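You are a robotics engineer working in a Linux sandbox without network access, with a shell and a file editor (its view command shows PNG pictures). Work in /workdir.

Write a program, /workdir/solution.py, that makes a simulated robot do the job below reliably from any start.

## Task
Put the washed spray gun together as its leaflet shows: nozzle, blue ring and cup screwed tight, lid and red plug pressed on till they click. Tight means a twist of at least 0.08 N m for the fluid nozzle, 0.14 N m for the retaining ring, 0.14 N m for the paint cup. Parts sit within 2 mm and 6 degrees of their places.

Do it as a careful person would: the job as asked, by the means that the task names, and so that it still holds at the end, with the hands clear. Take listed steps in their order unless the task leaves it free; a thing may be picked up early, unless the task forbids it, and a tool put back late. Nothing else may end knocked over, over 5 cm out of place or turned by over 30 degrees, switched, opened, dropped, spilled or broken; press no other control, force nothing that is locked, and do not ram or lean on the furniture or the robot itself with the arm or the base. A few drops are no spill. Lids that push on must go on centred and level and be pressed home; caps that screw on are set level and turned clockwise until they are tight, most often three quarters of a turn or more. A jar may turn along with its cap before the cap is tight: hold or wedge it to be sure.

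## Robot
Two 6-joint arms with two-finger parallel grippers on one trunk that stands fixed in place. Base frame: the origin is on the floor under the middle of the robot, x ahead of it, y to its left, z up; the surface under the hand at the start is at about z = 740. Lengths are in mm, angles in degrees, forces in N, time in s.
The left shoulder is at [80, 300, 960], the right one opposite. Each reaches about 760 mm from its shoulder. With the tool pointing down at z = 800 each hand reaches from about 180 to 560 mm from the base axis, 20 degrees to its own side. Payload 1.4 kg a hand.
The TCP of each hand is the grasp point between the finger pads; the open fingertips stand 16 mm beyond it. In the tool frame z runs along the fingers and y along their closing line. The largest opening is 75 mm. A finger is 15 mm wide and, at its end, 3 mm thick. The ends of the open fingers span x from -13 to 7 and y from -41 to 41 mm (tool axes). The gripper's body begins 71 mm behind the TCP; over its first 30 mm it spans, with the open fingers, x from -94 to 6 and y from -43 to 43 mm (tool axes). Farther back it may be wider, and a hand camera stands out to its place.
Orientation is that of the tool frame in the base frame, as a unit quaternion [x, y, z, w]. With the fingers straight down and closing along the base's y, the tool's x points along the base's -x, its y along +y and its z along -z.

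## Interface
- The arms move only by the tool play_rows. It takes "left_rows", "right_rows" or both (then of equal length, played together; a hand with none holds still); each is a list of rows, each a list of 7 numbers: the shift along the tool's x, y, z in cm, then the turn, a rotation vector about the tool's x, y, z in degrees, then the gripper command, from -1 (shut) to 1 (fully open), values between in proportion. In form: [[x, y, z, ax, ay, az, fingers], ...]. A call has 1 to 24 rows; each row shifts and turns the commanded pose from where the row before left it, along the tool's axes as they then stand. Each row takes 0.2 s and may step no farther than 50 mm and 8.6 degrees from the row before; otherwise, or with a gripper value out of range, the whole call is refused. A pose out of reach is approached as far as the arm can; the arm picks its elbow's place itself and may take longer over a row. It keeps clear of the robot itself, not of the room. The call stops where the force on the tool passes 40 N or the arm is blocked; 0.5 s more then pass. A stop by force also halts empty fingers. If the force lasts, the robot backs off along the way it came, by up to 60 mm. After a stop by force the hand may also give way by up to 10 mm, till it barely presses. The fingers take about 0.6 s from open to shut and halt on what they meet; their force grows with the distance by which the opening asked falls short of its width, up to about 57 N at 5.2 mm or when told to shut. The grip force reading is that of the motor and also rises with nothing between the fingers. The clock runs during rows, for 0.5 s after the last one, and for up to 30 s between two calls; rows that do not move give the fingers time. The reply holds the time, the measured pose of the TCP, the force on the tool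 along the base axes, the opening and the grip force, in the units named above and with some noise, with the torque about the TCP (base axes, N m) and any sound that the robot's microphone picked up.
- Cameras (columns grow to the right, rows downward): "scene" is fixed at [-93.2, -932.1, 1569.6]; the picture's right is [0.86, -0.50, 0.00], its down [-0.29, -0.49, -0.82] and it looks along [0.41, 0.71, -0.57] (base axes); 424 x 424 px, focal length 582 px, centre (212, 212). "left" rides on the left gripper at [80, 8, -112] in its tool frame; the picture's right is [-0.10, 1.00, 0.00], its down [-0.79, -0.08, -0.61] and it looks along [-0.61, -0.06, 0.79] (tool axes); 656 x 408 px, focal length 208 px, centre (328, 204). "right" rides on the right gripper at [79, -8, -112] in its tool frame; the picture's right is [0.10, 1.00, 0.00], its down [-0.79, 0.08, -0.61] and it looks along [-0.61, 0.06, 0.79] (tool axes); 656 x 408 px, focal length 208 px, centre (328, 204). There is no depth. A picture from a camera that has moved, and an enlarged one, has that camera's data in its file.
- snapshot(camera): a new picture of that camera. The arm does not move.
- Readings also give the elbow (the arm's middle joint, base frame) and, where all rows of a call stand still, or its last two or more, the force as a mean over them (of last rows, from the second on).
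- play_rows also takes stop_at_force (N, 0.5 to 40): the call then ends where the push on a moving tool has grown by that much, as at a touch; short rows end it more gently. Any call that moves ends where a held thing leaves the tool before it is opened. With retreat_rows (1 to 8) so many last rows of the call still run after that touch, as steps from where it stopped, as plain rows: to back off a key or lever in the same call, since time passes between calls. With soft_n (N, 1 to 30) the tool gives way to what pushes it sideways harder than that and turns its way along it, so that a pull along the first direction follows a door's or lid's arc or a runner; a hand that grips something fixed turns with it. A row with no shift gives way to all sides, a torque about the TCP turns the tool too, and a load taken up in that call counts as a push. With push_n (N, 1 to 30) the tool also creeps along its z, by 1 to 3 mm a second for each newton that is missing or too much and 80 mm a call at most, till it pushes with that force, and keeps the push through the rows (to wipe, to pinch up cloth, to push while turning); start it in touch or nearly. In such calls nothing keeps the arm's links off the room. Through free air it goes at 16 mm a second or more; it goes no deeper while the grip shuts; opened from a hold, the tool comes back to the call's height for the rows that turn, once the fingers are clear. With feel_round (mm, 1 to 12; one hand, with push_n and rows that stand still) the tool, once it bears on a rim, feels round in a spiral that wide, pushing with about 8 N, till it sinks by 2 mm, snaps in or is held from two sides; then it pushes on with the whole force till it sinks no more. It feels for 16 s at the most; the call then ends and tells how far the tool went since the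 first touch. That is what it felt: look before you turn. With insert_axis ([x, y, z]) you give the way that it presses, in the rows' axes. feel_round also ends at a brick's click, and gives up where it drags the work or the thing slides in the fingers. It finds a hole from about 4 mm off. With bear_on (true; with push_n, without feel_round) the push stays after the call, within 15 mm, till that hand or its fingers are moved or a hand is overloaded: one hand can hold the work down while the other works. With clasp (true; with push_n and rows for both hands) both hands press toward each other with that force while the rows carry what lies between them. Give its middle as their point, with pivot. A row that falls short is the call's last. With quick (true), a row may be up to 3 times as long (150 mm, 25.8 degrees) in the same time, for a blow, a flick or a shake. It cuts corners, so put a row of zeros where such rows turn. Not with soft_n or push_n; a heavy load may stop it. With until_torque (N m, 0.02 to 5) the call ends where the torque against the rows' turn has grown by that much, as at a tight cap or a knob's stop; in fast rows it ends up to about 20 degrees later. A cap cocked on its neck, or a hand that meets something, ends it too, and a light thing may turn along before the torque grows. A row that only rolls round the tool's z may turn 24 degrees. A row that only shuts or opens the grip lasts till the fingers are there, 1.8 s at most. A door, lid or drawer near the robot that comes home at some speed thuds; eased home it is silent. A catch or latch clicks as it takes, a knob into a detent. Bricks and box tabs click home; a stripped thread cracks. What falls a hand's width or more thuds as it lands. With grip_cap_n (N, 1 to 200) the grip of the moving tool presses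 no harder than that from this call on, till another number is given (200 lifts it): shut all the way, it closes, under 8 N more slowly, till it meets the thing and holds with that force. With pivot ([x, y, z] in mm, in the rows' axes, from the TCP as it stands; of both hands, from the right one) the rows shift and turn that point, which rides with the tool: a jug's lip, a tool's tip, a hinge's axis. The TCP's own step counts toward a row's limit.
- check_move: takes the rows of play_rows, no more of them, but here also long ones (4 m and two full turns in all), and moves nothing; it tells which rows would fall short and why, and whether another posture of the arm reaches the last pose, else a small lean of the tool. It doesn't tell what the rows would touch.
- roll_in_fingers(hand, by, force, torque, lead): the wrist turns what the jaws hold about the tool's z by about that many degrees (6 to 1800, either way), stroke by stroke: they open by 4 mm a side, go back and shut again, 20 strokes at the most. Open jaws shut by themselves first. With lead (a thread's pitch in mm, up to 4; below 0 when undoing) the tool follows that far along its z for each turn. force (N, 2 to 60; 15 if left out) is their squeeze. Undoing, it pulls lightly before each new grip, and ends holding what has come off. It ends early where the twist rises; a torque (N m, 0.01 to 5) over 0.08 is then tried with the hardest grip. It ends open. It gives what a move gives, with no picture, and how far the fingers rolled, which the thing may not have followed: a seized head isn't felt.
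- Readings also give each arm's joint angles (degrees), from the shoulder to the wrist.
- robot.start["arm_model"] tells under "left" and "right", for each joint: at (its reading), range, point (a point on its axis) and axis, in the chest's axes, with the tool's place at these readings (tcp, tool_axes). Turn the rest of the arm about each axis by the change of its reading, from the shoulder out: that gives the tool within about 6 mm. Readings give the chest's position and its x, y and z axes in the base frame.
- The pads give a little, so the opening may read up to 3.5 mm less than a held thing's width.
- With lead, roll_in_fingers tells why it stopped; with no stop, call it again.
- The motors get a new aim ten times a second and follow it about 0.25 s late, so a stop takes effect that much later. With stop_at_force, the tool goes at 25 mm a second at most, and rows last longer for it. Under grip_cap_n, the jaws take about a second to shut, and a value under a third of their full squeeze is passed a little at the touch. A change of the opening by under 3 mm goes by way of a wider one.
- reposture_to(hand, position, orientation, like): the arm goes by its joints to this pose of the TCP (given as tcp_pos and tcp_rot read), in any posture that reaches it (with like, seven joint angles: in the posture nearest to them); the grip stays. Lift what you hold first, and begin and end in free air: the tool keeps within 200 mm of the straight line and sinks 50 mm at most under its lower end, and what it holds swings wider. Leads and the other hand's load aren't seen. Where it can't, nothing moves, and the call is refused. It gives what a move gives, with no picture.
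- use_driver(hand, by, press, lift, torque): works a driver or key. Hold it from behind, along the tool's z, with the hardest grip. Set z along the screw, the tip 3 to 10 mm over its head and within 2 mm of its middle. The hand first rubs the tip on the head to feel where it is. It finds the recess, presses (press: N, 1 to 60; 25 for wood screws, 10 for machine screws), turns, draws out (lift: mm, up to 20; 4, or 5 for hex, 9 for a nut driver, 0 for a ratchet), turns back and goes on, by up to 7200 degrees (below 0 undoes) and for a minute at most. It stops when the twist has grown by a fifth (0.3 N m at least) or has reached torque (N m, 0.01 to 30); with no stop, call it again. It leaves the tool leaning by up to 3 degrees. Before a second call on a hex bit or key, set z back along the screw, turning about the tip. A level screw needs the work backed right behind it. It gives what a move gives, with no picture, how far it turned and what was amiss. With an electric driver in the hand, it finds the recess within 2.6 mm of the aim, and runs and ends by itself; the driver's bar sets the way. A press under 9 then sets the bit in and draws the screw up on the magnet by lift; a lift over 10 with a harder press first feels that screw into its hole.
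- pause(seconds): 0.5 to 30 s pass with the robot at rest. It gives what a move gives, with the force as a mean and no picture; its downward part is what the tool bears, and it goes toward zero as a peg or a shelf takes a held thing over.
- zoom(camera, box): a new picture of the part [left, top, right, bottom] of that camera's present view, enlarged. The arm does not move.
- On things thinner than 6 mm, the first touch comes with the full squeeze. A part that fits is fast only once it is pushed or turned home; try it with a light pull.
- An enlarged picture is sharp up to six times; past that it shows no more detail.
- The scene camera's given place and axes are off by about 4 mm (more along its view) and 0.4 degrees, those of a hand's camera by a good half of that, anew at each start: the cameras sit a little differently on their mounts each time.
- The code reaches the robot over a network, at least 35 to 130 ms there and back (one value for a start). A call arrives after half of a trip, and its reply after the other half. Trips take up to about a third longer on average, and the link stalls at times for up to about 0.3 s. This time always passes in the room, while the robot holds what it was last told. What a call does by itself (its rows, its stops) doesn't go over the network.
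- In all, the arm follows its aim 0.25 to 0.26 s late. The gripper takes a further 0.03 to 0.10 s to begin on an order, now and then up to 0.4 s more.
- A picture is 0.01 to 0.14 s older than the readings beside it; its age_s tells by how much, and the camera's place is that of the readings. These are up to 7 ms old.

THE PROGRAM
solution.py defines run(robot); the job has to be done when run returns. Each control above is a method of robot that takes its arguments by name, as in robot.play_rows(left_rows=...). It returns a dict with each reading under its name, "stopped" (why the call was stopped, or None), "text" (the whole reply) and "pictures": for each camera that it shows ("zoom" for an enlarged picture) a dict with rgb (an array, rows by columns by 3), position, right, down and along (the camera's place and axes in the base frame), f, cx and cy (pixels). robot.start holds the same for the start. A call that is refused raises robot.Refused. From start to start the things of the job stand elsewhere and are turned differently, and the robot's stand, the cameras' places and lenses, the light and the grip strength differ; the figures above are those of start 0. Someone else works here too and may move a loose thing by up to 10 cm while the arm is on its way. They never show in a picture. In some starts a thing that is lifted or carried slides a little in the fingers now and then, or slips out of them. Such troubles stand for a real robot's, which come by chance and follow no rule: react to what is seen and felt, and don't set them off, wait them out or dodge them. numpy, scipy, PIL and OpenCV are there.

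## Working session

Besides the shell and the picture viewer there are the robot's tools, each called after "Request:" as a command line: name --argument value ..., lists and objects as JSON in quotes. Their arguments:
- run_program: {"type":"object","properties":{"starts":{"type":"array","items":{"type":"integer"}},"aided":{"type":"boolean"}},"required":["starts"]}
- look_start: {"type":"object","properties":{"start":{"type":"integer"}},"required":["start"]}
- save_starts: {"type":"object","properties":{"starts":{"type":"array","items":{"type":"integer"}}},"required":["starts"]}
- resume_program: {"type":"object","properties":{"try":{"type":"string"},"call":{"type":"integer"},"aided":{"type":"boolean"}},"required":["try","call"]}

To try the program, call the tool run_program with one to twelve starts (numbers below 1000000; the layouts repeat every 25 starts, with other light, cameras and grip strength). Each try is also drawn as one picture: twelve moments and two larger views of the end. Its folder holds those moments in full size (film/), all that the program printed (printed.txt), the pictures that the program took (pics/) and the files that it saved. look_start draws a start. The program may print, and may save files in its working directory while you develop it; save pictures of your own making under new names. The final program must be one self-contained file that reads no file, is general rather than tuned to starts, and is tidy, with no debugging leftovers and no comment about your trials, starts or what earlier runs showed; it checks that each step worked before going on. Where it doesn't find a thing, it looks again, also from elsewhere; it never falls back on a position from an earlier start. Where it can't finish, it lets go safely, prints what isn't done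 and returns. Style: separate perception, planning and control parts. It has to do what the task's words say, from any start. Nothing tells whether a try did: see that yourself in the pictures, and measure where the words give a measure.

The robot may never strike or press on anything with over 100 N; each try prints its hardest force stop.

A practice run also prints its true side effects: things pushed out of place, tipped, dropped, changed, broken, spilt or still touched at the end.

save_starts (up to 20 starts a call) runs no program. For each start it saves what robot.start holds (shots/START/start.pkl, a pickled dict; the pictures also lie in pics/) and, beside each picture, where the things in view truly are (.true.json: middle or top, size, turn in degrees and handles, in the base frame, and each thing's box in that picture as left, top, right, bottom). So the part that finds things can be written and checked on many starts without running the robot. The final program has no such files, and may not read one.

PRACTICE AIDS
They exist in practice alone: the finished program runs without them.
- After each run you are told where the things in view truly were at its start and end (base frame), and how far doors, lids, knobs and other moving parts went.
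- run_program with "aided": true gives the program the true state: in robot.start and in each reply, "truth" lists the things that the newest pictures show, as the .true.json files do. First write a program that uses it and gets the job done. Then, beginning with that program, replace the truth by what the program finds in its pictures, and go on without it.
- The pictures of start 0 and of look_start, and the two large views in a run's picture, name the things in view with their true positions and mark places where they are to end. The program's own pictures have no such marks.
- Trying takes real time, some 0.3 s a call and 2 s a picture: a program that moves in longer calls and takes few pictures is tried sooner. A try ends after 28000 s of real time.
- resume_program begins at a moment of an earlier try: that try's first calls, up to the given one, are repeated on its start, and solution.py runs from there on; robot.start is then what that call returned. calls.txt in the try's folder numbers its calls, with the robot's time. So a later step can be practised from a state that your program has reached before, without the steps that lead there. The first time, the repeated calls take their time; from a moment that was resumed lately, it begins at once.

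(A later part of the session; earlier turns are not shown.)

```bash
cd /workdir && cat src/f_survey.py src/g_close.py src/h_bench.py
```

```text
# =====================================================================================
# Perception: where things stand on the table
# =====================================================================================

COLOURS = {     # usual tones and their spread
    "white": ((0.0, -0.04, 0.7), (0.05, 0.06, 0.25)),
    "black": ((-0.03, 0.02, -0.8), (0.06, 0.06, 0.35)),
    "steel": ((-0.04, -0.03, -0.25), (0.07, 0.09, 0.45)),
    "yellow": ((0.2, -0.95, -0.4), (0.1, 0.3, 0.5)),
    "blue": ((-0.65, 0.45, -0.9), (0.3, 0.2, 0.6)),
    "green": ((-0.65, -0.4, -0.4), (0.25, 0.15, 0.5)),
    "red": ((0.95, -0.12, -0.35), (0.3, 0.15, 0.4)),
}
WOOD = ((0.18, -0.3, -0.05), (0.08, 0.12, 0.35))


def colour_shares(view, palette, names):
    """For each named colour and each pixel, how surely it has that colour; 'table' names the bare table."""
    colours = cv2.GaussianBlur(palette.tones(view), (0, 0), float(np.clip(view.f / 500, 0.6, 1.5)))

    def likeness(usual, spread):
        return np.exp(-0.5 * (((colours - np.float32(usual)) / np.float32(spread)) ** 2).sum(2))

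    bare, wood = likeness(palette.table + [0, 0, -0.1], (0.05, 0.05, 0.25)), likeness(*WOOD)
    likes = [None if name == "table" else likeness(*COLOURS[name]) for name in names]
    return [bare / (bare + 0.05) if like is None else like / (like + bare + wood + 0.05) for like in likes]


class Volume:
    """The space over the table in cells, each with the share of the views that see each colour through it."""

    def __init__(self, views, palettes, table, names, grid, height):
        self.grid, self.table = grid, table
        self.heights = np.arange(grid.cell / 2, height, grid.cell)
        sums = np.zeros((len(names) + 1, len(self.heights), *grid.shape), np.float32)
        for view in views:
            free = np.float32(~hand_mask(view, 4))
            images = [free * share for share in colour_shares(view, palettes[view.hand], names)] + [free]
            nearness = np.float32(view.f / 208 * 300 ** 2 / (((grid.places - view.camera.p[:2]) ** 2).sum(2) + (view.camera.p[2] - table) ** 2))
            for first in range(0, len(images), 4):
                group = np.dstack(images[first:first + 4])
                for n, height in enumerate(self.heights):
                    laid = grid.lay(view, group, table + height).reshape(*grid.shape, -1)
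                    sums[first:first + 4, n] += np.moveaxis(laid, 2, 0) * nearness
        self.seen = sums[-1]
        sums[:-1] /= self.seen + 0.1
        self.shares = dict(zip(names, sums[:-1]))

    def slab(self, colour, low, high):
        layers = np.abs(self.heights - (low + high) / 2) <= max(high - low, self.grid.cell) / 2
        return self.shares[colour][layers].mean(0) if layers.any() else np.zeros(self.grid.shape, np.float32)

    def blob_scores(self, blob, foot):
        """How well a blob of one colour, and no more of that colour round it, fits at each cell, with its foot at this height."""
        size = int((blob.radius + 14) / self.grid.cell)
        offsets = (np.indices((2 * size + 1,) * 2) - size) * self.grid.cell
        radii, quarters = np.hypot(*offsets), np.round(np.arctan2(*offsets) / (np.pi / 2)) % 4

        def mean(slab, where):
            return cv2.filter2D(slab, -1, where / where.sum())

        body = (radii >= blob.hole) & (radii <= blob.radius)
        shell = (radii > blob.radius + 6) & (radii < blob.radius + 14)
        slab = self.slab(blob.colour, foot + blob.low, foot + blob.high)
        above = self.slab(blob.colour, foot + blob.high + 8, foot + blob.high + 20)
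        around = [mean(slab, shell & (quarters == n)) for n in range(4)] + [mean(above, body)]
        return mean(slab, body) - 0.5 * np.mean(around, 0) - 0.5 * np.max(around, 0)

    def candidates(self, blob, feet, taken=False, count=4):
        """The likeliest places of a blob's foot, as (score, place), the best first. taken: cells that something else explains."""
        scores = np.array([self.blob_scores(blob, foot) for foot in feet])
        best, found = scores.max(0) - 0.3 * taken, []
        for _ in range(count):
            cell = np.unravel_index(best.argmax(), best.shape)
            apart = np.linalg.norm(self.grid.places - self.grid.places[cell], axis=2)
            weights = np.maximum(best - best[cell] + 0.1 * abs(best[cell]) + 1e-6, 0) * (apart < 8)
            place = np.tensordot(weights, self.grid.places) / weights.sum()
            found.append((float(best[cell]), np.array([*place, self.table + feet[scores[:, cell[0], cell[1]].argmax()]])))
            best[apart < blob.radius + 10] = -1
        return found

    def gun_candidates(self, count=4):
        """The likeliest tops of the gun's head and inlet, as (score, head, inlet), the best first."""
        aside, higher = INLET_FROM_HEAD
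        feet, found = HEAD_HEIGHT + np.arange(-6, 7, 3.0), []
        columns = self.blob_scores(HEAD_BLOB, HEAD_HEIGHT)
        for score, inlet in self.candidates(INLET_BLOB, feet + higher, count=2 * count):
            ring = np.abs(np.linalg.norm(self.grid.places - inlet[:2], axis=2) - aside) < 5
            cell = np.unravel_index(np.where(ring, columns, -1).argmax(), ring.shape)
            head = np.array([*self.grid.places[cell], self.table + HEAD_HEIGHT])
            found.append((score + columns[cell], head, np.array([*inlet[:2], head[2] + higher])))
        return sorted(found, key=lambda entry: -entry[0])[:count]

    def hidden(self):
        """The cells through which hardly any view sees the bare table."""
        return (self.shares["table"] < 0.15) & (self.seen > 0.5)

    def covered(self, obstacles, margin, heights=(10,)):
        """The cells over which, at one of these heights, an obstacle is within the margin."""
        cells = np.zeros(self.grid.shape, bool)
        for obstacle, height in itertools.product(obstacles, heights):
            points = np.dstack([self.grid.places, np.full(self.grid.shape, self.table + height)]).reshape(-1, 3)
            cells |= Room([obstacle]).distance(points).reshape(self.grid.shape) < margin
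        return cells

    def guesses(self, parts, taken):
        """For each part, the places where it may stand, the likeliest first. taken: cells that something else explains."""
        hidden = np.pad(np.uint8(self.hidden()[1]), 20, mode="edge")
        large = cv2.dilate(cv2.erode(hidden, np.ones((27, 27), np.uint8)), np.ones((39, 39), np.uint8))[20:-20, 20:-20] > 0
        taken, found = taken | large, {}
        for part in sorted(parts, key=lambda p: (p.blob.colour == "steel", -p.blob.radius)):
            found[part.name] = [place for _, place in self.candidates(part.blob, part.blob_feet, taken)]
            taken = taken | (np.linalg.norm(self.grid.places - found[part.name][0][:2], axis=2) < part.shape.radius + 3)
        return found

    def clutter(self, explained, holders):
        """Boxes round whatever else hides the table from all sides. Those round these holders get their heights."""
        hidden = self.hidden()
        footprint = cv2.morphologyEx(np.uint8(hidden[1] & ~explained), cv2.MORPH_OPEN, np.ones((3, 3), np.uint8))
        count, labels = cv2.connectedComponents(footprint)
        boxes = []
        for cells in (labels == n for n in range(1, count)):
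            middle, size, yaw = cv2.minAreaRect(np.float32(self.grid.places[cells]))
            known = [h.shape.top for h in holders if np.linalg.norm(self.grid.places[cells] - h.pose.p[:2], axis=1).min() < 25]
            height = max(known, default=min(30, self.grid.cell * np.cumprod(hidden[:, cells].mean(1) > 0.5).sum()))
            if cells.sum() >= 20 and np.prod(size) < 2 * cells.sum() * self.grid.cell ** 2:
                x, y = np.array(size) / 2 + 2
                boxes.append(block(upright([*middle, self.table], yaw), (-x, x), (-y, y), (0, height)))
        return boxes


def find_boards(points, table):
    """Slabs round the flat things, such as leaflets, on which many of these points lie."""
    points, boards = points[points[:, 2] > table + 10], []
    chance = np.random.default_rng(0)
    while len(points) > 25:
        trios = points[chance.integers(len(points), size=(300, 3))]
        normals = unit(np.cross(trios[:, 1] - trios[:, 0], trios[:, 2] - trios[:, 0]) + 1e-9)
        near = np.abs(normals @ points.T - (normals * trios[:, 0]).sum(1)[:, None]) < 3
        on = near[near.sum(1).argmax()]
        groups = connected_components(np.linalg.norm(points[on, None] - points[on], axis=2) < 70)[1]
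        on[on] = groups == np.bincount(groups).argmax()
        if on.sum() < 25:
            break
        middle = points[on].mean(0)
        normal = np.linalg.svd(points[on] - middle, full_matrices=False)[2][2]
        level = unit(np.cross(UP, normal))
        frame = Pose(middle, np.array([level, np.cross(normal, level), normal]).T)
        local = frame.into(points[on])
        low, high = local.min(0) - [15, 30, 2], local.max(0) + [15, 30, 2]
        boards.append(block(frame, *zip(low, high)))
        points = points[Room(boards[-1:]).distance(points) > 10]
    return boards


# =====================================================================================
# Perception: close looks
# =====================================================================================

FAIR_SUPPORT = 0.42     # the share of an outline that has to lie on edges
GOOD_SUPPORT = 0.56     # the share that leaves no doubt


def colour_match(view, palette, part, body, others):
    """The share of the part's bulk that has its colour."""
    blob, angles = part.blob, np.radians(np.arange(0, 360, 20))
    points = body.pose.out([(r * np.cos(a), r * np.sin(a), z) for a in angles
                            for r in np.linspace(max(blob.hole, blob.radius / 2), blob.radius, 3) for z in np.linspace(blob.low, blob.high, 4)])
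    points = points[in_sight(view, points, others)]
    if len(points) < 10:
        return 0.0
    return float(sample(colour_shares(view, palette, [blob.colour])[0], view.project(points)[0][None]).mean())


def disc(place, radius, height):
    return Body(Shape([(0, 0), (radius, 0), (radius, height), (0, height)], rims=()), upright(place))


def straightened(body):
    """The body upright, if it nearly is."""
    return body.turned(swing(body.axis, UP)) if body.tilt < 6 else body


def in_holder(part, body, table):
    return bool(part.holder) and not body.lies and body.pose.p[2] > table + part.holder[0] / 2


def spot_part(view, palette, part, guess, span, table, others):
    """The fit of the part where it rests much as the guess does, and within the span of it; or None."""
    if in_holder(part, guess, table):
        others = others + [disc([*guess.pose.p[:2], table], 40, part.holder[1])]
    body = search([view], guess.turns(UP, (0, -8, 8)) if guess.lies else guess.spins(), (span, span, 0), others)
    if np.linalg.norm(body.middle - guess.middle) > 5:      # its outline is another there
        body = search([view], [body], (span / 2, span / 2, 0), others)
    tilt = 3 if guess.tilt > 1 or in_holder(part, guess, table) else 0
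    fit = refine([view], body, [2, 2, 1, tilt, tilt, 5], others)
    if fit.support < FAIR_SUPPORT or fit.count < 60 or span > 4 and colour_match(view, palette, part, fit.body, others) < 0.25:
        return None
    return replace(fit, body=straightened(fit.body))


def resting_bodies(part, place):
    """The part with its middle over a place on the table, in all the ways in which it may stand, lean or lie."""
    standing = Body(part.shape, upright(place))
    bodies = [standing]
    for tilt, step in [(15, 45), (30, 30)] + [(tilt, 10) for tilt in part.lying]:
        bodies += [standing.turned(tilt * level_way(heading)) for heading in range(0, 360, step)]
    return [spun for body in bodies for spun in body.shifted(UP * (place[2] - body.lowest)).spins(max(part.shape.period / 5, 20))]


def spot_fallen(views, palettes, part, place, span, others):
    """The fit of the part near a place on the table, however it has come to rest, from views from two sides; or None."""
    fits = []
    for body in best_places(views, resting_bodies(part, place), (span + 6, span + 6, 24), others, fineness=11)[:6]:
        body = search(views, body.turns(UP, (0, -5, 5)) + body.spins(15), (3, 3, 3), others)
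        body = refine(views, body, [2, 2, 2, 6, 6, 8], others, reach=2.0).body
        singly = [refine([view], body, [1, 1, 1, 2, 2, 3], others) for view in views]
        support, count = np.mean([(fit.support, fit.count) for fit in singly], 0)
        colour = np.mean([colour_match(view, palettes[view.hand], part, body, others) for view in views])
        sunk, ray = max(place[2] - body.lowest, 0), np.mean([view.camera.p for view in views], 0) - body.middle
        if support > FAIR_SUPPORT + 0.03 and count > 60 and colour > 0.25 and sunk < 7:
            fits.append(Fit(straightened(body.shifted(ray * sunk / ray[2])), support, count))
    return max(fits, key=lambda fit: fit.support, default=None)


def spot_place(views, shape, guess):
    """A place on the gun, from views on both sides of it."""
    body = search(views, [Body(shape, upright(guess))], (16, 16, 10))
    fits = [refine([view], search([view], [body], (2, 2, 2)), [1, 1, 1, 0, 0, 0]) for view in views]
    middles = np.array([fit.body.middle for fit in fits])
    rays = unit(middles - [view.camera.p for view in views])
    firm = np.eye(3) - 0.97 * rays[:, :, None] * rays[:, None]
    middle = np.linalg.solve(firm.sum(0), (firm @ middles[..., None]).sum(0))[:, 0]
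    return Fit(Body(shape, upright(middle - shape.middle)), min(fit.support for fit in fits), min(fit.count for fit in fits))


def anchor(view, place, span, others):
    """Shifts the view, across its line of sight, so that it shows the place where that is known to be. Returns the shift, or None."""
    ray = unit(place.middle - view.camera.p)
    across = np.eye(3) - np.outer(ray, ray)
    found = search([view], [place], (span,) * 3, others)
    fit = refine([view], place.shifted(across @ (found.pose.p - place.pose.p)), [1, 1, 1, 0, 0, 0], others, reach=1.0)
    if fit.support < FAIR_SUPPORT or fit.count < 40:
        return None
    shift = across @ (place.pose.p - fit.body.pose.p)
    view.camera, view.tool = view.camera.shifted(shift), view.tool.shifted(shift)
    return shift


def relate(views, trials, spans, others):
    """Fits a part that is about as one of the trial bodies, most likely as the first."""
    fits = [refine(views, body, [2, 2, 2, 3, 3, 5], others, reach=2.0) for body in (trials[0], search(views, trials, spans, others))]
    return fits[1] if fits[1].support > fits[0].support + 0.03 else fits[0]


# =====================================================================================
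# Perception: what is known of the bench
# =====================================================================================

class Bench:
    def __init__(self, table):
        self.table = table      # its height
        self.palettes = {}      # of each hand's camera
        self.places = {}        # the gun's head and inlet
        self.loose = {}         # parts on the table
        self.fitted = {}        # parts on the gun
        self.holders = {}       # of the parts that came in one
        self.unknown = []       # things that were taken for parts, but are not to be made out
        self.boards, self.clutter = [], []

    @property
    def gun(self):
        """The frame at the top of the head, with x toward the handle."""
        head, inlet = (self.places[name].pose.p for name in ("head", "inlet"))
        return upright(head, bearing(head - inlet))

    def over_place(self, part, height):
        return self.places[part.place].pose.p + height * UP

    def stack(self, place, without=None):
        """A place on the gun with the parts that are on it."""
        base = self.places[place]
        on_it = [body for name, body in self.fitted.items() if PARTS[name].place == place and name != without]
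        return Body(Stack([Body(b.shape, base.pose.inverse() @ b.pose) for b in [base] + on_it]), base.pose)

    def bearings(self, part, body):
        """How far a body is aside of the part's place, how high over it, and how much it is tilted."""
        offset = body.pose.p - self.over_place(part, 0)
        return np.hypot(*offset[:2]), offset[2], body.tilt

    def out_of_line(self, body):
        """The turn that would bring a body in line with the gun."""
        return wrap(bearing(self.gun.R[:, 0]) - body.yaw, 180)

    def bodies(self, without=None):
        return [body for name, body in {**self.loose, **self.fitted}.items() if name != without]

    def things(self, without=None):
        """All that stands on the table, as obstacles."""
        gun = gun_obstacles(self.gun) if self.places else []
        return gun + self.boards + self.clutter + [body_obstacle(b) for b in self.bodies(without) + self.unknown + list(self.holders.values())]

    def obstacles(self, without=None):
        return [block(upright([0, 0, self.table]), (200, 1500), (-1500, 1500), (-60, 0))] + self.things(without)
```

```bash
cd /workdir && cat src/k_plan.py
```

```text
# =====================================================================================
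# Planning: what is in the way
# =====================================================================================

@dataclass
class Obstacle:
    """A box, or with `round` a cylinder about its z, grown by `pad`."""
    pose: Pose
    half: tuple
    pad: float = 0.0
    round: bool = False


def rod(a, b, radius):
    along = unit(np.subtract(b, a) + 1e-6)
    across = unit(np.cross(along, [0.6, 0.48, 0.64]))
    axes = np.array([across, np.cross(along, across), along]).T
    return Obstacle(Pose(np.add(a, b) / 2, axes), (0, 0, np.linalg.norm(np.subtract(b, a)) / 2), radius)


def drum(frame, radius, low, high):
    return Obstacle(frame @ upright([0, 0, (low + high) / 2]), (radius, radius, (high - low) / 2), round=True)


def block(frame, x, y, z):
    return Obstacle(frame @ upright(np.mean([x, y, z], axis=1)), np.ptp([x, y, z], axis=1) / 2)


class Room:
    """A set of obstacles that tells the distance to the nearest."""

    def __init__(self, obstacles):
        self.places = np.array([o.pose.p for o in obstacles])[:, None]
        self.axes = np.array([o.pose.R for o in obstacles])
        self.halves = np.array([o.half for o in obstacles], float)[:, None]
        self.pads = np.array([o.pad for o in obstacles])[:, None]
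        self.round = np.array([o.round for o in obstacles])

    def distance(self, points):
        local = np.abs((points - self.places) @ self.axes)
        local[self.round, :, 0] = np.hypot(local[self.round, :, 0], local[self.round, :, 1])
        local[self.round, :, 1] = 0
        beyond = local - self.halves
        return (np.linalg.norm(np.maximum(beyond, 0), axis=2) + np.minimum(beyond.max(2), 0) - self.pads).min(0)


def gun_obstacles(gun):
    """gun: the frame at the top of the head, with x toward the handle."""
    aside, height = INLET_FROM_HEAD
    inlet = gun @ upright([-aside, 0, height])
    handle = gun @ Pose(np.array([71.5, 0, -112.5]), turn([0, 14.4, 0]))
    rods = [((128, 0, -125), (148, 0, -130), 8), ((15, 0, -52), (92, 0, -65), 10), ((-15, 0, -76), (-aside, 0, -76), 11),
            ((0, -28, -103), (0, 28, -103), 11)]
    return ([drum(gun, 7, -21, 0), drum(gun, 18, -145, -20.7), drum(inlet, 7, -13, 0), drum(inlet, 11, -35, -12),
             block(handle, (-59, 59), (-12, 12), (-16, 16)),
             block(gun, (50, 90), (-28, 28), (-181, -96)), block(gun, (-32, 112), (-42, 42), (-181, -174))]
            + [rod(gun.out(a), gun.out(b), radius) for a, b, radius in rods])


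def body_obstacle(body):
    return drum(body.pose, body.shape.radius, body.shape.bottom, body.shape.top)


CAMERA_BALL = (np.array([75.0, 0.0, -121.0]), 25.0)


def arm_obstacles(arm, q):
    """One arm as it stands in the way of the other, with the berth that the robot keeps between them."""
    tool, joints = arm.model.tool(q), arm.model.joints(q)
    wide = arm.opening / 2
    solids = [rod(joints[1], joints[2], 50), rod(joints[2], joints[3], 45), rod(joints[3], joints[4], 42),
              rod(joints[4], tool.out([-44, 0, -110]), 42), block(tool, (-94, 8), (-wide - 40, wide + 40), (-101, -50)),
              block(tool, (-60, 7), (-wide - 25, wide + 25), (-50, -20)), block(tool, (-25, 7), (-wide - 10, wide + 10), (-20, 16)),
              rod(tool.out([0, 0, -120]), tool.out(CAMERA_BALL[0]), CAMERA_BALL[1] + 8)]
    return [replace(solid, pad=solid.pad + 25) for solid in solids]


def strung(a, b, count):
    return np.linspace(np.array(a, float), np.array(b, float), count)


def finger_points(opening):
    """Points on the edges of the fingers, in the tool frame."""
    edges = [strung(a, b, 5) for solid in hand_solids(opening)[:4] for a, b in zip(solid[:4], solid[4:])]
    return np.vstack(edges)


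def bulk_balls(model, q):
    """Balls that cover the arm and the hand, but for the fingers."""
    tool, joints = model.tool(q), model.joints(q)
    plate = [(x, y, -85) for x in (-80, -44, -8) for y in (-31, 0, 31)]
    groups = [(tool.out(plate), 22), (tool.out(strung((10, 0, -120), (60, 0, -120), 3)), 18), (tool.out([CAMERA_BALL[0]]), CAMERA_BALL[1]),
              (strung(tool.out([-44, 0, -120]), joints[4], 3), 40), (strung(joints[4], joints[3], 3), 42), (strung(joints[3], joints[2], 7), 45)]
    return np.vstack([g for g, _ in groups]), np.concatenate([np.full(len(g), radius) for g, radius in groups])


def load_points(body):
    """Points round a held body, in its pose's parent frame."""
    angles = np.radians(np.arange(0, 360, 30))
    heights = np.linspace(0, body.shape.top, 4)
    return body.pose.out([(body.shape.radius * np.cos(a), body.shape.radius * np.sin(a), z) for a in angles for z in heights])


# =====================================================================================
# Planning: grasps, viewpoints and paths
# =====================================================================================

FINGER_GAP = 6.0        # between each open finger and the part, where there is room
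LEANS = range(10, 56, 5)


@dataclass
class Grasp:
    body: Body          # the part, as it was seen
    pose: Pose          # of the tool on it
    width: float
    opening: float
    lift: np.ndarray    # the way from there into free air
    put: float = 0.0    # the hand's heading at the gun
    span: tuple = ()    # the headings that it can have there; none if the grasp only serves to move the part

    def on(self, body):
        """The tool's pose on the part as it is seen now."""
        if body.lies:
            twist = wrap(bearing(body.axis) - bearing(self.body.axis))
        else:
            twist = wrap(body.yaw - self.body.yaw, 60) * (body.shape.period == 60)
        return self.pose.turned(UP * twist, self.body.middle).shifted(body.middle - self.body.middle)


def grasp_pose(part, foot, heading, lean):
    """The tool's pose that holds the upright part, whose lowest point is at foot, between the fingertips."""
    axes = tool_axes(heading, lean)
    short = np.interp(lean, (12, 37, 60, 85), (5, 0, 0, -5))
    return Pose(foot + part.pinch * UP - short * level_way(heading) - axes @ FINGER_CORNER, axes)


def kept_over(floor, pose):
    """The tool's pose, raised as far as its fingers need to clear the floor."""
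    return pose.shifted(UP * max(floor + 1 - pose.out(finger_points(0))[:, 2].min(), 0))


def fitting_holds(part, body, facing, lean):
    """Poses of the tool in which it holds the part so that this stands upright when the hand has that lean."""
    if body.lies:
        headings = [bearing(body.axis)]
    else:
        headings = facing + (wrap(body.yaw - facing, 60) + np.array([-60, 0, 60]) if part.by_flats else np.arange(-90, 91, 10))
    poses = [grasp_pose(part, body.pose.p, heading, lean).turned(swing(UP, body.axis), body.pose.p) for heading in headings]
    return [kept_over(body.lowest, pose) for pose in poses] if body.lies else poses


def moving_holds(part, body, facing):
    """Further poses of the tool that serve to move the part, with its width between the fingers."""
    if not body.lies:
        high = replace(part, pinch=part.highest_pinch)
        return [(pose, part.width) for lean in (0, 15, 30, 45, 50, 52, 54, 56, 58) for pose in fitting_holds(high, body, facing, lean)]
    across, holds = (body.pose.out([0, 0, part.pinch + 3]), part.width), []
    for aside, (point, width) in zip((0, 180, 90, -90), [across] * 2 + [(body.middle, part.shape.top)] * 2):
        for lean in range(-30, 51, 10) if width < 60 else ():
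            axes = tool_axes(bearing(body.axis) + aside, lean)
            holds.append((kept_over(body.lowest, Pose(point - axes @ [0, 0, 11], axes)), width))
    return holds


def free_spots(bench, name, shoulder):
    """Places on the table with room round them for a hand and the named part, the handiest first."""
    spots = np.array([(x, y, bench.table + 5) for x in range(330, 601, 30) for y in range(-360, 361, 30)])
    room = Room(bench.things(name)).distance(spots)
    merit = np.minimum(room, 80) - 0.2 * np.abs(np.linalg.norm((spots - shoulder)[:, :2], axis=1) - 400)
    return [spots[n] - 5 * UP for n in np.argsort(-merit) if room[n] > 40][:6]


class Planner:
    """Judges the poses of one arm among obstacles."""
    BERTH = 16.0        # kept on the way

    def __init__(self, arm, obstacles):
        self.arm, self.model, self.room = arm, arm.model, Room(obstacles)
        self.shoulder = arm.chain.shoulder

    def angles(self, pose):
        """Joint angles for a pose, or None."""
        facing = self.facing(pose.p)
        q = self.model.motor_angles(pose, np.array([-facing, 25, 90, 30, 90, 0.6 * wrap(tool_heading(pose) - facing)]))
        return q if q is not None and self.arm.chain.margin(q) > 3 and self.model.bend(q) > 32 else None

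    def clearances(self, q, opening, load=None, graze=0.0):
        """How far the fingers, with what they hold, and the rest of the arm stay from everything.

        The fingers count as `graze` higher than they are, where they are meant to come near what is below.
        """
        tool = self.model.tool(q)
        tips = finger_points(opening) if load is None else np.vstack([finger_points(opening), load_points(load)])
        centres, radii = bulk_balls(self.model, q)
        gaps = self.room.distance(np.vstack([tool.out(tips) + graze * UP, centres]))
        return gaps[:len(tips)].min(), (gaps[len(tips):] - radii).min()

    def clearance(self, q):
        return min(self.clearances(q, self.arm.opening, self.arm.load))

    def cost(self, pose, opening, tip_room=6.0):
        """Low for a pose well within reach and well clear; infinite for one that cannot be had."""
        q = self.angles(pose)
        if q is None:
            return np.inf
        tips, bulk = self.clearances(q, opening, graze=4.0)
        if tips < tip_room / 3 or bulk < 4:
            return np.inf
        tight = [1 - self.arm.chain.margin(q) / 20, 1 - (self.model.bend(q) - 32) / 30, 1 - tips / tip_room, 1 - bulk / 25]
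        return float((np.maximum(tight, 0) ** 2).sum())

    def facing(self, point):
        return bearing(point - self.shoulder)

    def is_free(self, start, goal):
        """Whether the straight way between two postures keeps its berth, or near its ends what they have."""
        tools = [self.arm.chain.pose(q) for q in (start, goal)]
        length = np.linalg.norm(tools[1].p - tools[0].p) + 3 * np.abs(goal - start).max()
        first, last = (min(gap, 0.7 * gap) for gap in map(self.clearance, (start, goal)))
        return all(self.clearance(start + t * (goal - start)) >= min(self.BERTH, first + 0.06 * t * length, last + 0.06 * (1 - t) * length)
                   for t in np.linspace(0, 1, int(length / 20) + 3)[1:-1])

    def path(self, goal):
        """Joint angles to pass on a free way to the goal, ending with it; or None."""
        start = self.arm.q
        if self.clearance(goal) < 1:
            return None
        if self.is_free(start, goal):
            return [goal]
        exits, entries = ([end] + [q for q in self.retreats(end) if self.is_free(end, q)] for end in (start, goal))
        ways = [[a, *between, b] for a in exits for b in entries for between in ([], [self.rest_angles()])]
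        for way in sorted(ways, key=lambda w: np.abs(np.diff([start, *w, goal], axis=0)).max(1).sum()):
            if all(self.is_free(a, b) for a, b in zip(way, way[1:])):
                return [q for q in way if q is not start and q is not goal] + [goal]
        return None

    def retreats(self, q):
        """Postures in free air above and behind this one."""
        tool = self.model.tool(q)
        back = -level_way(self.facing(tool.p))
        shifts = [UP * up + back * far for up, far in ((50, 0), (110, 20), (180, 60), (20, 80), (100, 130), (260, 100))]
        return [q for q in (self.angles(tool.shifted(shift)) for shift in shifts) if q is not None and self.clearance(q) > self.BERTH]

    def rest_angles(self):
        side = SIDE[self.arm.hand]
        return self.angles(Pose(np.array([300, side * 340, 1000.0]), tool_axes(side * 5, 30)))

    def blockage(self, eye, body):
        """Zero where the eye has a free sight of the body; it grows as obstacles come between."""
        way = unit(eye - body.middle)
        line = strung(body.middle + way * (body.shape.reach + 20), eye - way * 50, 20)
        return max(0.0, 1 - self.room.distance(line).min() / min(body.shape.radius + 6, 20))

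    def viewpoint(self, point, headings, elevations, distances, dislike):
        """Joint angles from which the camera sees the point below its fingers, or None. dislike: a cost for each place of the camera."""
        best, best_cost = None, np.inf
        for heading, elevation, distance in itertools.product(headings, elevations, distances):
            eye = point - distance * (level_way(heading) * np.cos(elevation * RAD) - UP * np.sin(elevation * RAD))
            for below in (22, 32, 12):
                cost = dislike(eye) + distance / 500 + abs(below - 22) / 100
                if cost < best_cost:
                    axes = tool_axes(heading, 52.4 - elevation + below)
                    pose = Pose(eye - axes @ self.model.mount().p, axes)
                    cost += self.cost(pose, self.arm.opening, tip_room=40)
                    if cost < best_cost:
                        best, best_cost = pose, cost
        return None if best is None else self.angles(best)

    def turning_span(self, part, foot, lean, rise):
        """The widest run of headings in which the hand can hold the part at this place and rise from it, and the cost of each."""
        headings = self.facing(foot) + np.arange(-70, 71, 10)
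        poses = [grasp_pose(part, foot, heading, lean) for heading in headings]
        costs = np.array([np.inf if self.angles(pose.shifted(rise * UP)) is None else self.cost(pose, part.width + 2 * FINGER_GAP) for pose in poses])
        runs = [list(run) for good, run in itertools.groupby(range(len(costs)), lambda n: costs[n] < 0.45) if good]
        run = max(runs, key=len, default=[])
        return headings[run], costs[run]

    def best_turning(self, part, foot, rise):
        """The lean at which the hand can turn the part farthest at this place, and the lowest and highest heading; or None."""
        spans = [(lean, self.turning_span(part, foot, lean, rise)[0]) for lean in LEANS]
        lean, span = max(spans, key=lambda pair: min(len(pair[1]), 14) - abs(pair[0] - 28) / 15)
        return (lean, span[0], span[-1]) if len(span) > 3 else None

    def approach(self, body, pose, width, gap):
        """The cost of taking the body in this pose and lifting it clear, and the grasp; or None."""
        opening, heading = width + 2 * gap, tool_heading(pose)
        cost = self.cost(pose, opening) + (wrap(heading - self.facing(pose.p)) / 200) ** 2
        rise = 2 * body.middle[2] - body.lowest + 25 - pose.out(FINGER_CORNER)[2]
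        for slant in (0.0, 0.6) if np.isfinite(cost) else ():
            lift = rise * (UP - slant * level_way(heading))
            worst = max(self.cost(pose.shifted(lift * share), opening) for share in (0.5, 1))
            if np.isfinite(worst):
                return cost + worst / 2 + slant / 4, Grasp(body, pose, width, opening, lift)
        return None

    def fitting_grasp(self, part, body, seat, rise, yaw, gap):
        """The best way to take the part and bring it to a seat, or None. yaw: how it should stand there, or None."""
        best, best_cost = None, np.inf
        for lean in range(50, 96, 5) if body.lies else LEANS:
            takes = [self.approach(body, pose, part.width, gap) for pose in fitting_holds(part, body, self.facing(body.middle), lean)]
            span, costs = self.turning_span(part, seat, lean, rise) if any(takes) else ((), ())
            if len(span) < (3 if part.fit == "screw" else 1):
                continue
            middle = (span[0] + span[-1]) / 2
            for cost, grasp in filter(None, takes):
                wanted = middle if yaw is None or body.lies else middle + wrap(tool_heading(grasp.pose) + yaw - body.yaw - middle, 180)
                put = float(np.clip(wanted, span[0], span[-1]))
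                cost += ((lean - 30) / 50) ** 2 + np.interp(put, span, costs)
                cost += ((put - middle) / 70) ** 2 + (put != wanted) + max(0, 1 - np.ptp(span) / 70)
                if cost < best_cost:
                    best, best_cost = replace(grasp, put=put, span=(span[0], span[-1])), cost
        return best

    def moving_grasps(self, part, body, gap):
        """The ways to take the part that only serve to move it, the best first."""
        takes = [(self.approach(body, pose, width, gap), width) for pose, width in moving_holds(part, body, self.facing(body.middle))]
        return [take[1] for take, _ in sorted([t for t in takes if t[0]], key=lambda t: t[0][0] + (t[1] != part.width))]

    def new_places(self, grasp, spots):
        """The places at these spots in which the hand can leave the part from this grasp, as (body, the tool's pose)."""
        body = grasp.body
        for spot, aside in itertools.product(spots, (0, 40, -40, 80, -80, 105, -105)):
            twist = UP * wrap(self.facing(spot) + aside - (bearing(body.axis) if body.lies else tool_heading(grasp.pose)))
            shift = spot - [*body.middle[:2], body.lowest]
            place = body.turned(twist).shifted(shift), grasp.pose.turned(twist, body.middle).shifted(shift)
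            if self.approach(*place, grasp.width, FINGER_GAP):
                yield place
```

```bash
cd /workdir && cat src/m_control.py
```

```text
# =====================================================================================
# Control: one arm
# =====================================================================================

class Trouble(Exception):
    """A step did not go as it should."""


class Missing(Trouble):
    """A part is not on the gun where it should be."""

    def __init__(self, name):
        super().__init__(f"the {name} is not on the gun")
        self.name = name


def blend(a, b, t):
    return Pose(a.p + t * (b.p - a.p), turn(t * rotvec(b.R @ a.R.T)) @ a.R)


def eased(count):
    """Shares of a way, one for each row, that start and end gently."""
    speeds = np.minimum(1.0, np.minimum(np.arange(1, count + 1), np.arange(count, 0, -1)) / 2.5)
    return np.cumsum(speeds) / speeds.sum()


class Arm:
    """Moves one hand in true coordinates, and takes its pictures."""
    FULL_OPENING = 75.0
    FRICTION = np.array([0.06, 0.17, 0.1, 0.2, 0.15, 0.22])     # how far each joint trails its aim
    STRAY_STEP = 1.4
    GIVE = 0.17         # mm by which the hand is higher than it reads, for each newton that it bears down with

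    def __init__(self, robot, hand):
        self.robot, self.hand = robot, hand
        self.model = ArmModel(robot.start, hand)
        self.chain = self.model.chain
        self.q, self.slack = self.chain.at.copy(), np.zeros(6)
        self.read(robot.start)
        self.aim = self.q.copy()            # the joint angles that the last command asks for
        self.doubt = 1.0                    # how unsure that is, as a share of the scatter of one move
        self.learnt = np.zeros(6)           # by how much that has been corrected in all
        self.grip = 2 * self.opening / self.FULL_OPENING - 1
        self.load = None                    # the held body, in the tool's frame
        self.load_width = 0.0
        self.clicked = False                # whether something has snapped in, and not popped out since

    def read(self, reply):
        read = Pose(np.array(reply[self.hand + "_tcp_pos"]), Rotation.from_quat(reply[self.hand + "_tcp_rot"]).as_matrix())
        coarse = np.array(reply[self.hand + "_joint angles"])[Chain.USED]
        q = self.chain.solve(read, coarse)
        self.moved_to(coarse if q is None else q)
        self.opening = reply[self.hand + "_opening"]
        self.force = np.array(reply[self.hand + "_force"])
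        self.torque = np.array(reply[self.hand + "_wrist_torque"])

    def moved_to(self, q):
        """Each link trails its motor within the joint's play."""
        self.slack = np.clip(self.slack - (q - self.q) / ArmModel.PRIOR[9], -1, 1)
        self.q = q

    @property
    def tool(self):
        return self.model.tool(self.q, self.slack)

    @property
    def give(self):
        return self.GIVE * max(self.force[2], 0)

    @property
    def held(self):
        return Body(self.load.shape, self.tool @ self.load.pose)

    @held.setter
    def held(self, body):
        self.load = Body(body.shape, self.tool.inverse() @ body.pose)

    def paced(self, aims):
        """The same way with more rows where they would be too long, or where the joints stray fast from their readings and so lag."""
        rows = []
        for a, b in zip([self.aim, *aims], aims):
            step, stray = self.chain.pose(a).inverse() @ self.chain.pose(b), np.abs(self.model.errors(b) - self.model.errors(a)).max()
            count = max(np.linalg.norm(step.p) / 46, np.linalg.norm(rotvec(step.R)) / 8.3, stray / self.STRAY_STEP)
            rows += list(np.linspace(a, b, int(count) + 2)[1:])
        return rows

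    def play(self, aims, rest=0, **options):
        """Commands these joint angles, a row each, and then rows that stand still. Returns why it stopped short, or None."""
        aims = self.paced(aims) + [None] * rest
        for first in range(0, len(aims), 24):
            rows, before = [], self.chain.pose(self.aim)
            for q in aims[first:first + 24]:
                row = np.zeros(6)
                if q is not None:       # the robot takes shifts to a tenth of a millimetre
                    step = before.inverse() @ self.chain.pose(q)
                    row = np.round(np.r_[step.p / 10, rotvec(step.R)], 2)
                    before, self.aim = before @ Pose(10 * row[:3], turn(row[3:])), q
                rows.append([*row.tolist(), float(np.clip(self.grip, -1, 1))])
            reply = self.robot.play_rows(**{self.hand + "_rows": rows}, **options)
            self.read(reply)
            for sound in re.findall("snap|pop", str(reply.get("heard"))):
                self.clicked = sound == "snap"
            stopped = reply["stopped"] or next((line for line in reply["text"].splitlines() if "out of reach" in line), None)
            exact = self.chain.solve(before, self.aim)
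            if stopped or exact is None:
                self.aim, self.doubt = self.q.copy(), 2.0
            else:
                self.aim = exact
            if self.load and self.opening < self.load_width / 2:
                self.load = None
                raise Trouble("the part slipped out of the fingers")
            if stopped:
                return stopped
        return None

    def learn(self, expected, way):
        """Where the joints come to rest in free air tells what the command truly asks for."""
        self.doubt += 0.04 + np.abs(way).max() / 40
        gain = self.doubt / (1 + self.doubt)
        correction = gain * (self.q - expected)
        self.aim, self.learnt, self.doubt = self.aim + correction, self.learnt + correction, self.doubt * (1 - gain)

    def joint_rows(self, start, goal, step=40.0, swing=7.5):
        for count in range(1, 200):
            aims = [start + t * (goal - start) for t in eased(count)]
            poses = [self.chain.pose(q) for q in [start] + aims]
            if all(np.linalg.norm(b.p - a.p) <= step and np.linalg.norm(rotvec(b.R @ a.R.T)) <= swing
                   for a, b in zip(poses, poses[1:])):
                return aims

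    def go_joints(self, path, rest=0):
        """A move through free air by way of these joint angles."""
        way = path[-1] - ([self.q] + path)[-2]
        corners = [self.aim] + path[:-1] + [path[-1] + np.sign(way) * self.FRICTION]
        stopped = self.play([q for a, b in zip(corners, corners[1:]) for q in self.joint_rows(a, b)], rest)
        if not stopped:
            self.learn(path[-1], way)
        return stopped

    def angles_for(self, goal, guess=None):
        """The motor angles for a true pose that is approached from where the arm stands."""
        q = self.model.motor_angles(goal, self.q if guess is None else guess, self.slack)
        if q is None or self.chain.margin(q) < 1.5:
            raise Trouble("a pose is out of reach")
        slack = np.where(np.abs(q - self.q) > 0.03, -np.sign(q - self.q), self.slack)
        return q + self.model.errors(q, self.slack) - self.model.errors(q, slack)

    def follow(self, poses, start=None, free=True, rest=0, **options):
        """Takes the tool through true poses, a row each, leading each joint by its friction."""
        aims, first = [], self.q if start is None else self.angles_for(start)
        before = first
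        for pose in poses:
            q = self.angles_for(pose, before)
            aims.append(q + np.clip(4 * (q - before) / max(np.abs(q - before).max(), 0.2), -1, 1) * self.FRICTION)
            before = q
        stopped = self.play(aims, rest, **options)
        if free and not stopped:
            self.learn(before, before - first)
        return stopped

    def go_line(self, goal, speed=100.0, start=None, **options):
        """A straight move at about this speed (mm a second)."""
        start = start or self.tool
        count = max(np.linalg.norm(goal.p - start.p) / (0.2 * speed), np.linalg.norm(rotvec(goal.R @ start.R.T)) / 6)
        return self.follow([blend(start, goal, t) for t in eased(int(np.ceil(count + 1.5)))], start, **options)

    def raised(self, height):
        """The tool's pose at this height over where it is; where that is out of reach, also drawn back."""
        for slant in (0.0, 0.4, 0.8, 1.5):
            goal = self.tool.shifted(height * (UP - slant * level_way(tool_heading(self.tool))))
            q = self.model.motor_angles(goal, self.q)
            if q is not None and self.chain.margin(q) > 2 and self.model.bend(q) > 29:
                break
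        return goal

    def lift(self, height, speed=40.0):
        self.go_line(self.raised(height), speed)

    def touch_down(self, goal):
        """Lowers the tool step by step to the goal, or till it bears on something."""
        left, behind = self.tool.p[2] + self.give - goal.p[2], 0.0
        while left > 0 and (self.force[2] < 4.5 or behind < 1.2):
            start, left = goal.shifted(UP * left), max(left - 2.5, 0)
            stopped = self.go_line(goal.shifted(UP * left), 10, start=start, free=False, stop_at_force=15)
            behind = self.tool.p[2] + self.give - goal.p[2] - left
            if stopped and behind > 2:
                return

    def ease_off(self):
        """Stops bearing down."""
        for _ in range(3):
            if self.force[2] > 4:
                self.follow([self.tool.shifted(UP * self.give)], free=False)

    def feel_way(self, goal, force=15.0):
        """A slow straight move that gives up where it meets something. Friction alone can stop it once."""
        if all(self.go_line(goal, 25, stop_at_force=force) for _ in range(3)):
            raise Trouble("something is in the hand's way")

    def go_round(self, start, point, angle, sink=0.0, step=6.0, **options):
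        """Turns the tool from the start pose about the upright through a point, sinking as it goes."""
        shares = eased(int(np.ceil(abs(angle) / step + 1.5)))
        return self.follow([start.turned(UP * angle * t, point).shifted(-UP * sink * t) for t in shares], start, **options)

    def settle(self, goal, point=FINGER_CORNER, across=0.6, height=1.0, tries=10):
        """Brings a point of the tool to its place in the goal pose; each move scatters, so it may take several. Returns the miss."""
        learnt, misses = self.learnt, []
        while True:
            miss = goal.out(point) - self.tool.out(point)
            twist = np.linalg.norm(rotvec(goal.R @ self.tool.R.T))
            if np.hypot(*miss[:2]) < across and abs(miss[2]) < height and twist < 1:
                return miss
            misses.append(miss)
            lasting = len(misses) > 3 and np.linalg.norm(np.mean(misses[-3:], 0)) > 1.3
            bears = self.force[2] > 10 and miss[2] < 0
            if bears or len(misses) > tries:
                if bears or lasting:        # something holds the tool back, so its misses have told nothing of the command
                    self.aim, self.learnt = self.aim - (self.learnt - learnt), learnt
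                return miss
            self.doubt += 0.4 * lasting
            if max(np.linalg.norm(miss), twist) > 4:
                self.go_line(goal, 25)
            else:
                self.follow([goal])

    def feel_in(self, force):
        """Lets the held part, which bears on a rim, feel its way down."""
        self.play([], rest=3, push_n=force, feel_round=3, insert_axis=(self.chain.pose(self.q).R.T @ -UP).tolist())
        self.aim, self.doubt = self.q.copy(), 2.0

    def set_opening(self, opening):
        self.grip, self.load = float(np.clip(2 * opening / self.FULL_OPENING - 1, -1, 1)), None
        self.play([], rest=2, grip_cap_n=200)

    def squeeze(self, force):
        self.grip = -1.0
        self.play([], rest=2, grip_cap_n=force)

    def grip_part(self, part, force):
        self.squeeze(force)
        if not -4.5 < self.opening - part.width < 3.5:
            raise Trouble(f"the fingers did not get the {part.name}")

    def take(self, part, body):
        """Shuts the fingers on a part, which they draw to their middle."""
        self.grip_part(part, part.squeeze)
        local = self.tool.inverse() @ body.pose
        self.load, self.load_width = Body(body.shape, local.shifted(-local.p * [0, 1, 0])), self.opening

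    def picture(self, box=None):
        """A view from the hand's camera, enlarged to the box if one is given."""
        if box is None:
            picture = self.robot.snapshot(camera=self.hand)["pictures"][self.hand]
        else:
            picture = self.robot.zoom(camera=self.hand, box=[int(round(v)) for v in box])["pictures"]["zoom"]
        q = self.chain.solve(camera_pose(picture) @ self.model.given_mount.inverse(), self.q)
        if q is not None:
            self.moved_to(q)
        return self.view(picture)

    def view(self, picture):
        tool = self.tool
        return View(np.asarray(picture["rgb"]), picture["f"], np.array([picture["cx"], picture["cy"]]) - 0.5, self.hand,
                    self.q.copy(), self.slack.copy(), self.opening, tool, tool @ self.model.mount())

    def wide_view(self):
        """What the camera would take in as it stands, without a new picture."""
        return self.view(self.robot.start["pictures"][self.hand])

    def picture_of(self, point, radius):
        """An enlarged view of the ball round a point."""
        wide = self.wide_view()
        height, width = wide.rgb.shape[:2]
        ball = point + radius * np.vstack([wide.camera.R.T, -wide.camera.R.T])
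        pixels = wide.project(ball)[0]
        low, high = pixels.min(0), pixels.max(0)
        half = np.array([width, height]) / 2 * np.clip(((high - low) / [width, height]).max(), 1 / 6, 0.98)
        middle = np.clip((low + high) / 2, half, [width, height] - half)
        return self.picture([*(middle - half), *(middle + half)])


class Mover:
    """Takes the two arms from place to place without touching anything."""

    def __init__(self, robot, bench):
        self.arms = [Arm(robot, hand) for hand in HANDS]
        self.bench = bench

    def other(self, arm):
        return self.arms[1 - self.arms.index(arm)]

    def nearest_first(self, point):
        return sorted(self.arms, key=lambda arm: np.linalg.norm(point - arm.chain.shoulder))

    def planner(self, arm, without=None):
        other = self.other(arm)
        load = [body_obstacle(other.held)] if other.load else []
        return Planner(arm, self.bench.obstacles(without) + arm_obstacles(other, other.q) + load)

    def travel(self, arm, goal):
        """Takes the arm on a free way to a pose or to joint angles."""
        planner = self.planner(arm)
        q = planner.angles(goal) if isinstance(goal, Pose) else goal
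        path = None if q is None else planner.path(q)
        if path is None:
            raise Trouble("there is no free way")
        if arm.go_joints(path):
            raise Trouble("a move was stopped")

    def rest(self, arm):
        arm.model.trim = np.zeros(3)
        q = self.planner(arm).rest_angles()
        if np.abs(q - arm.q).max() > 3:
            self.travel(arm, q)
```

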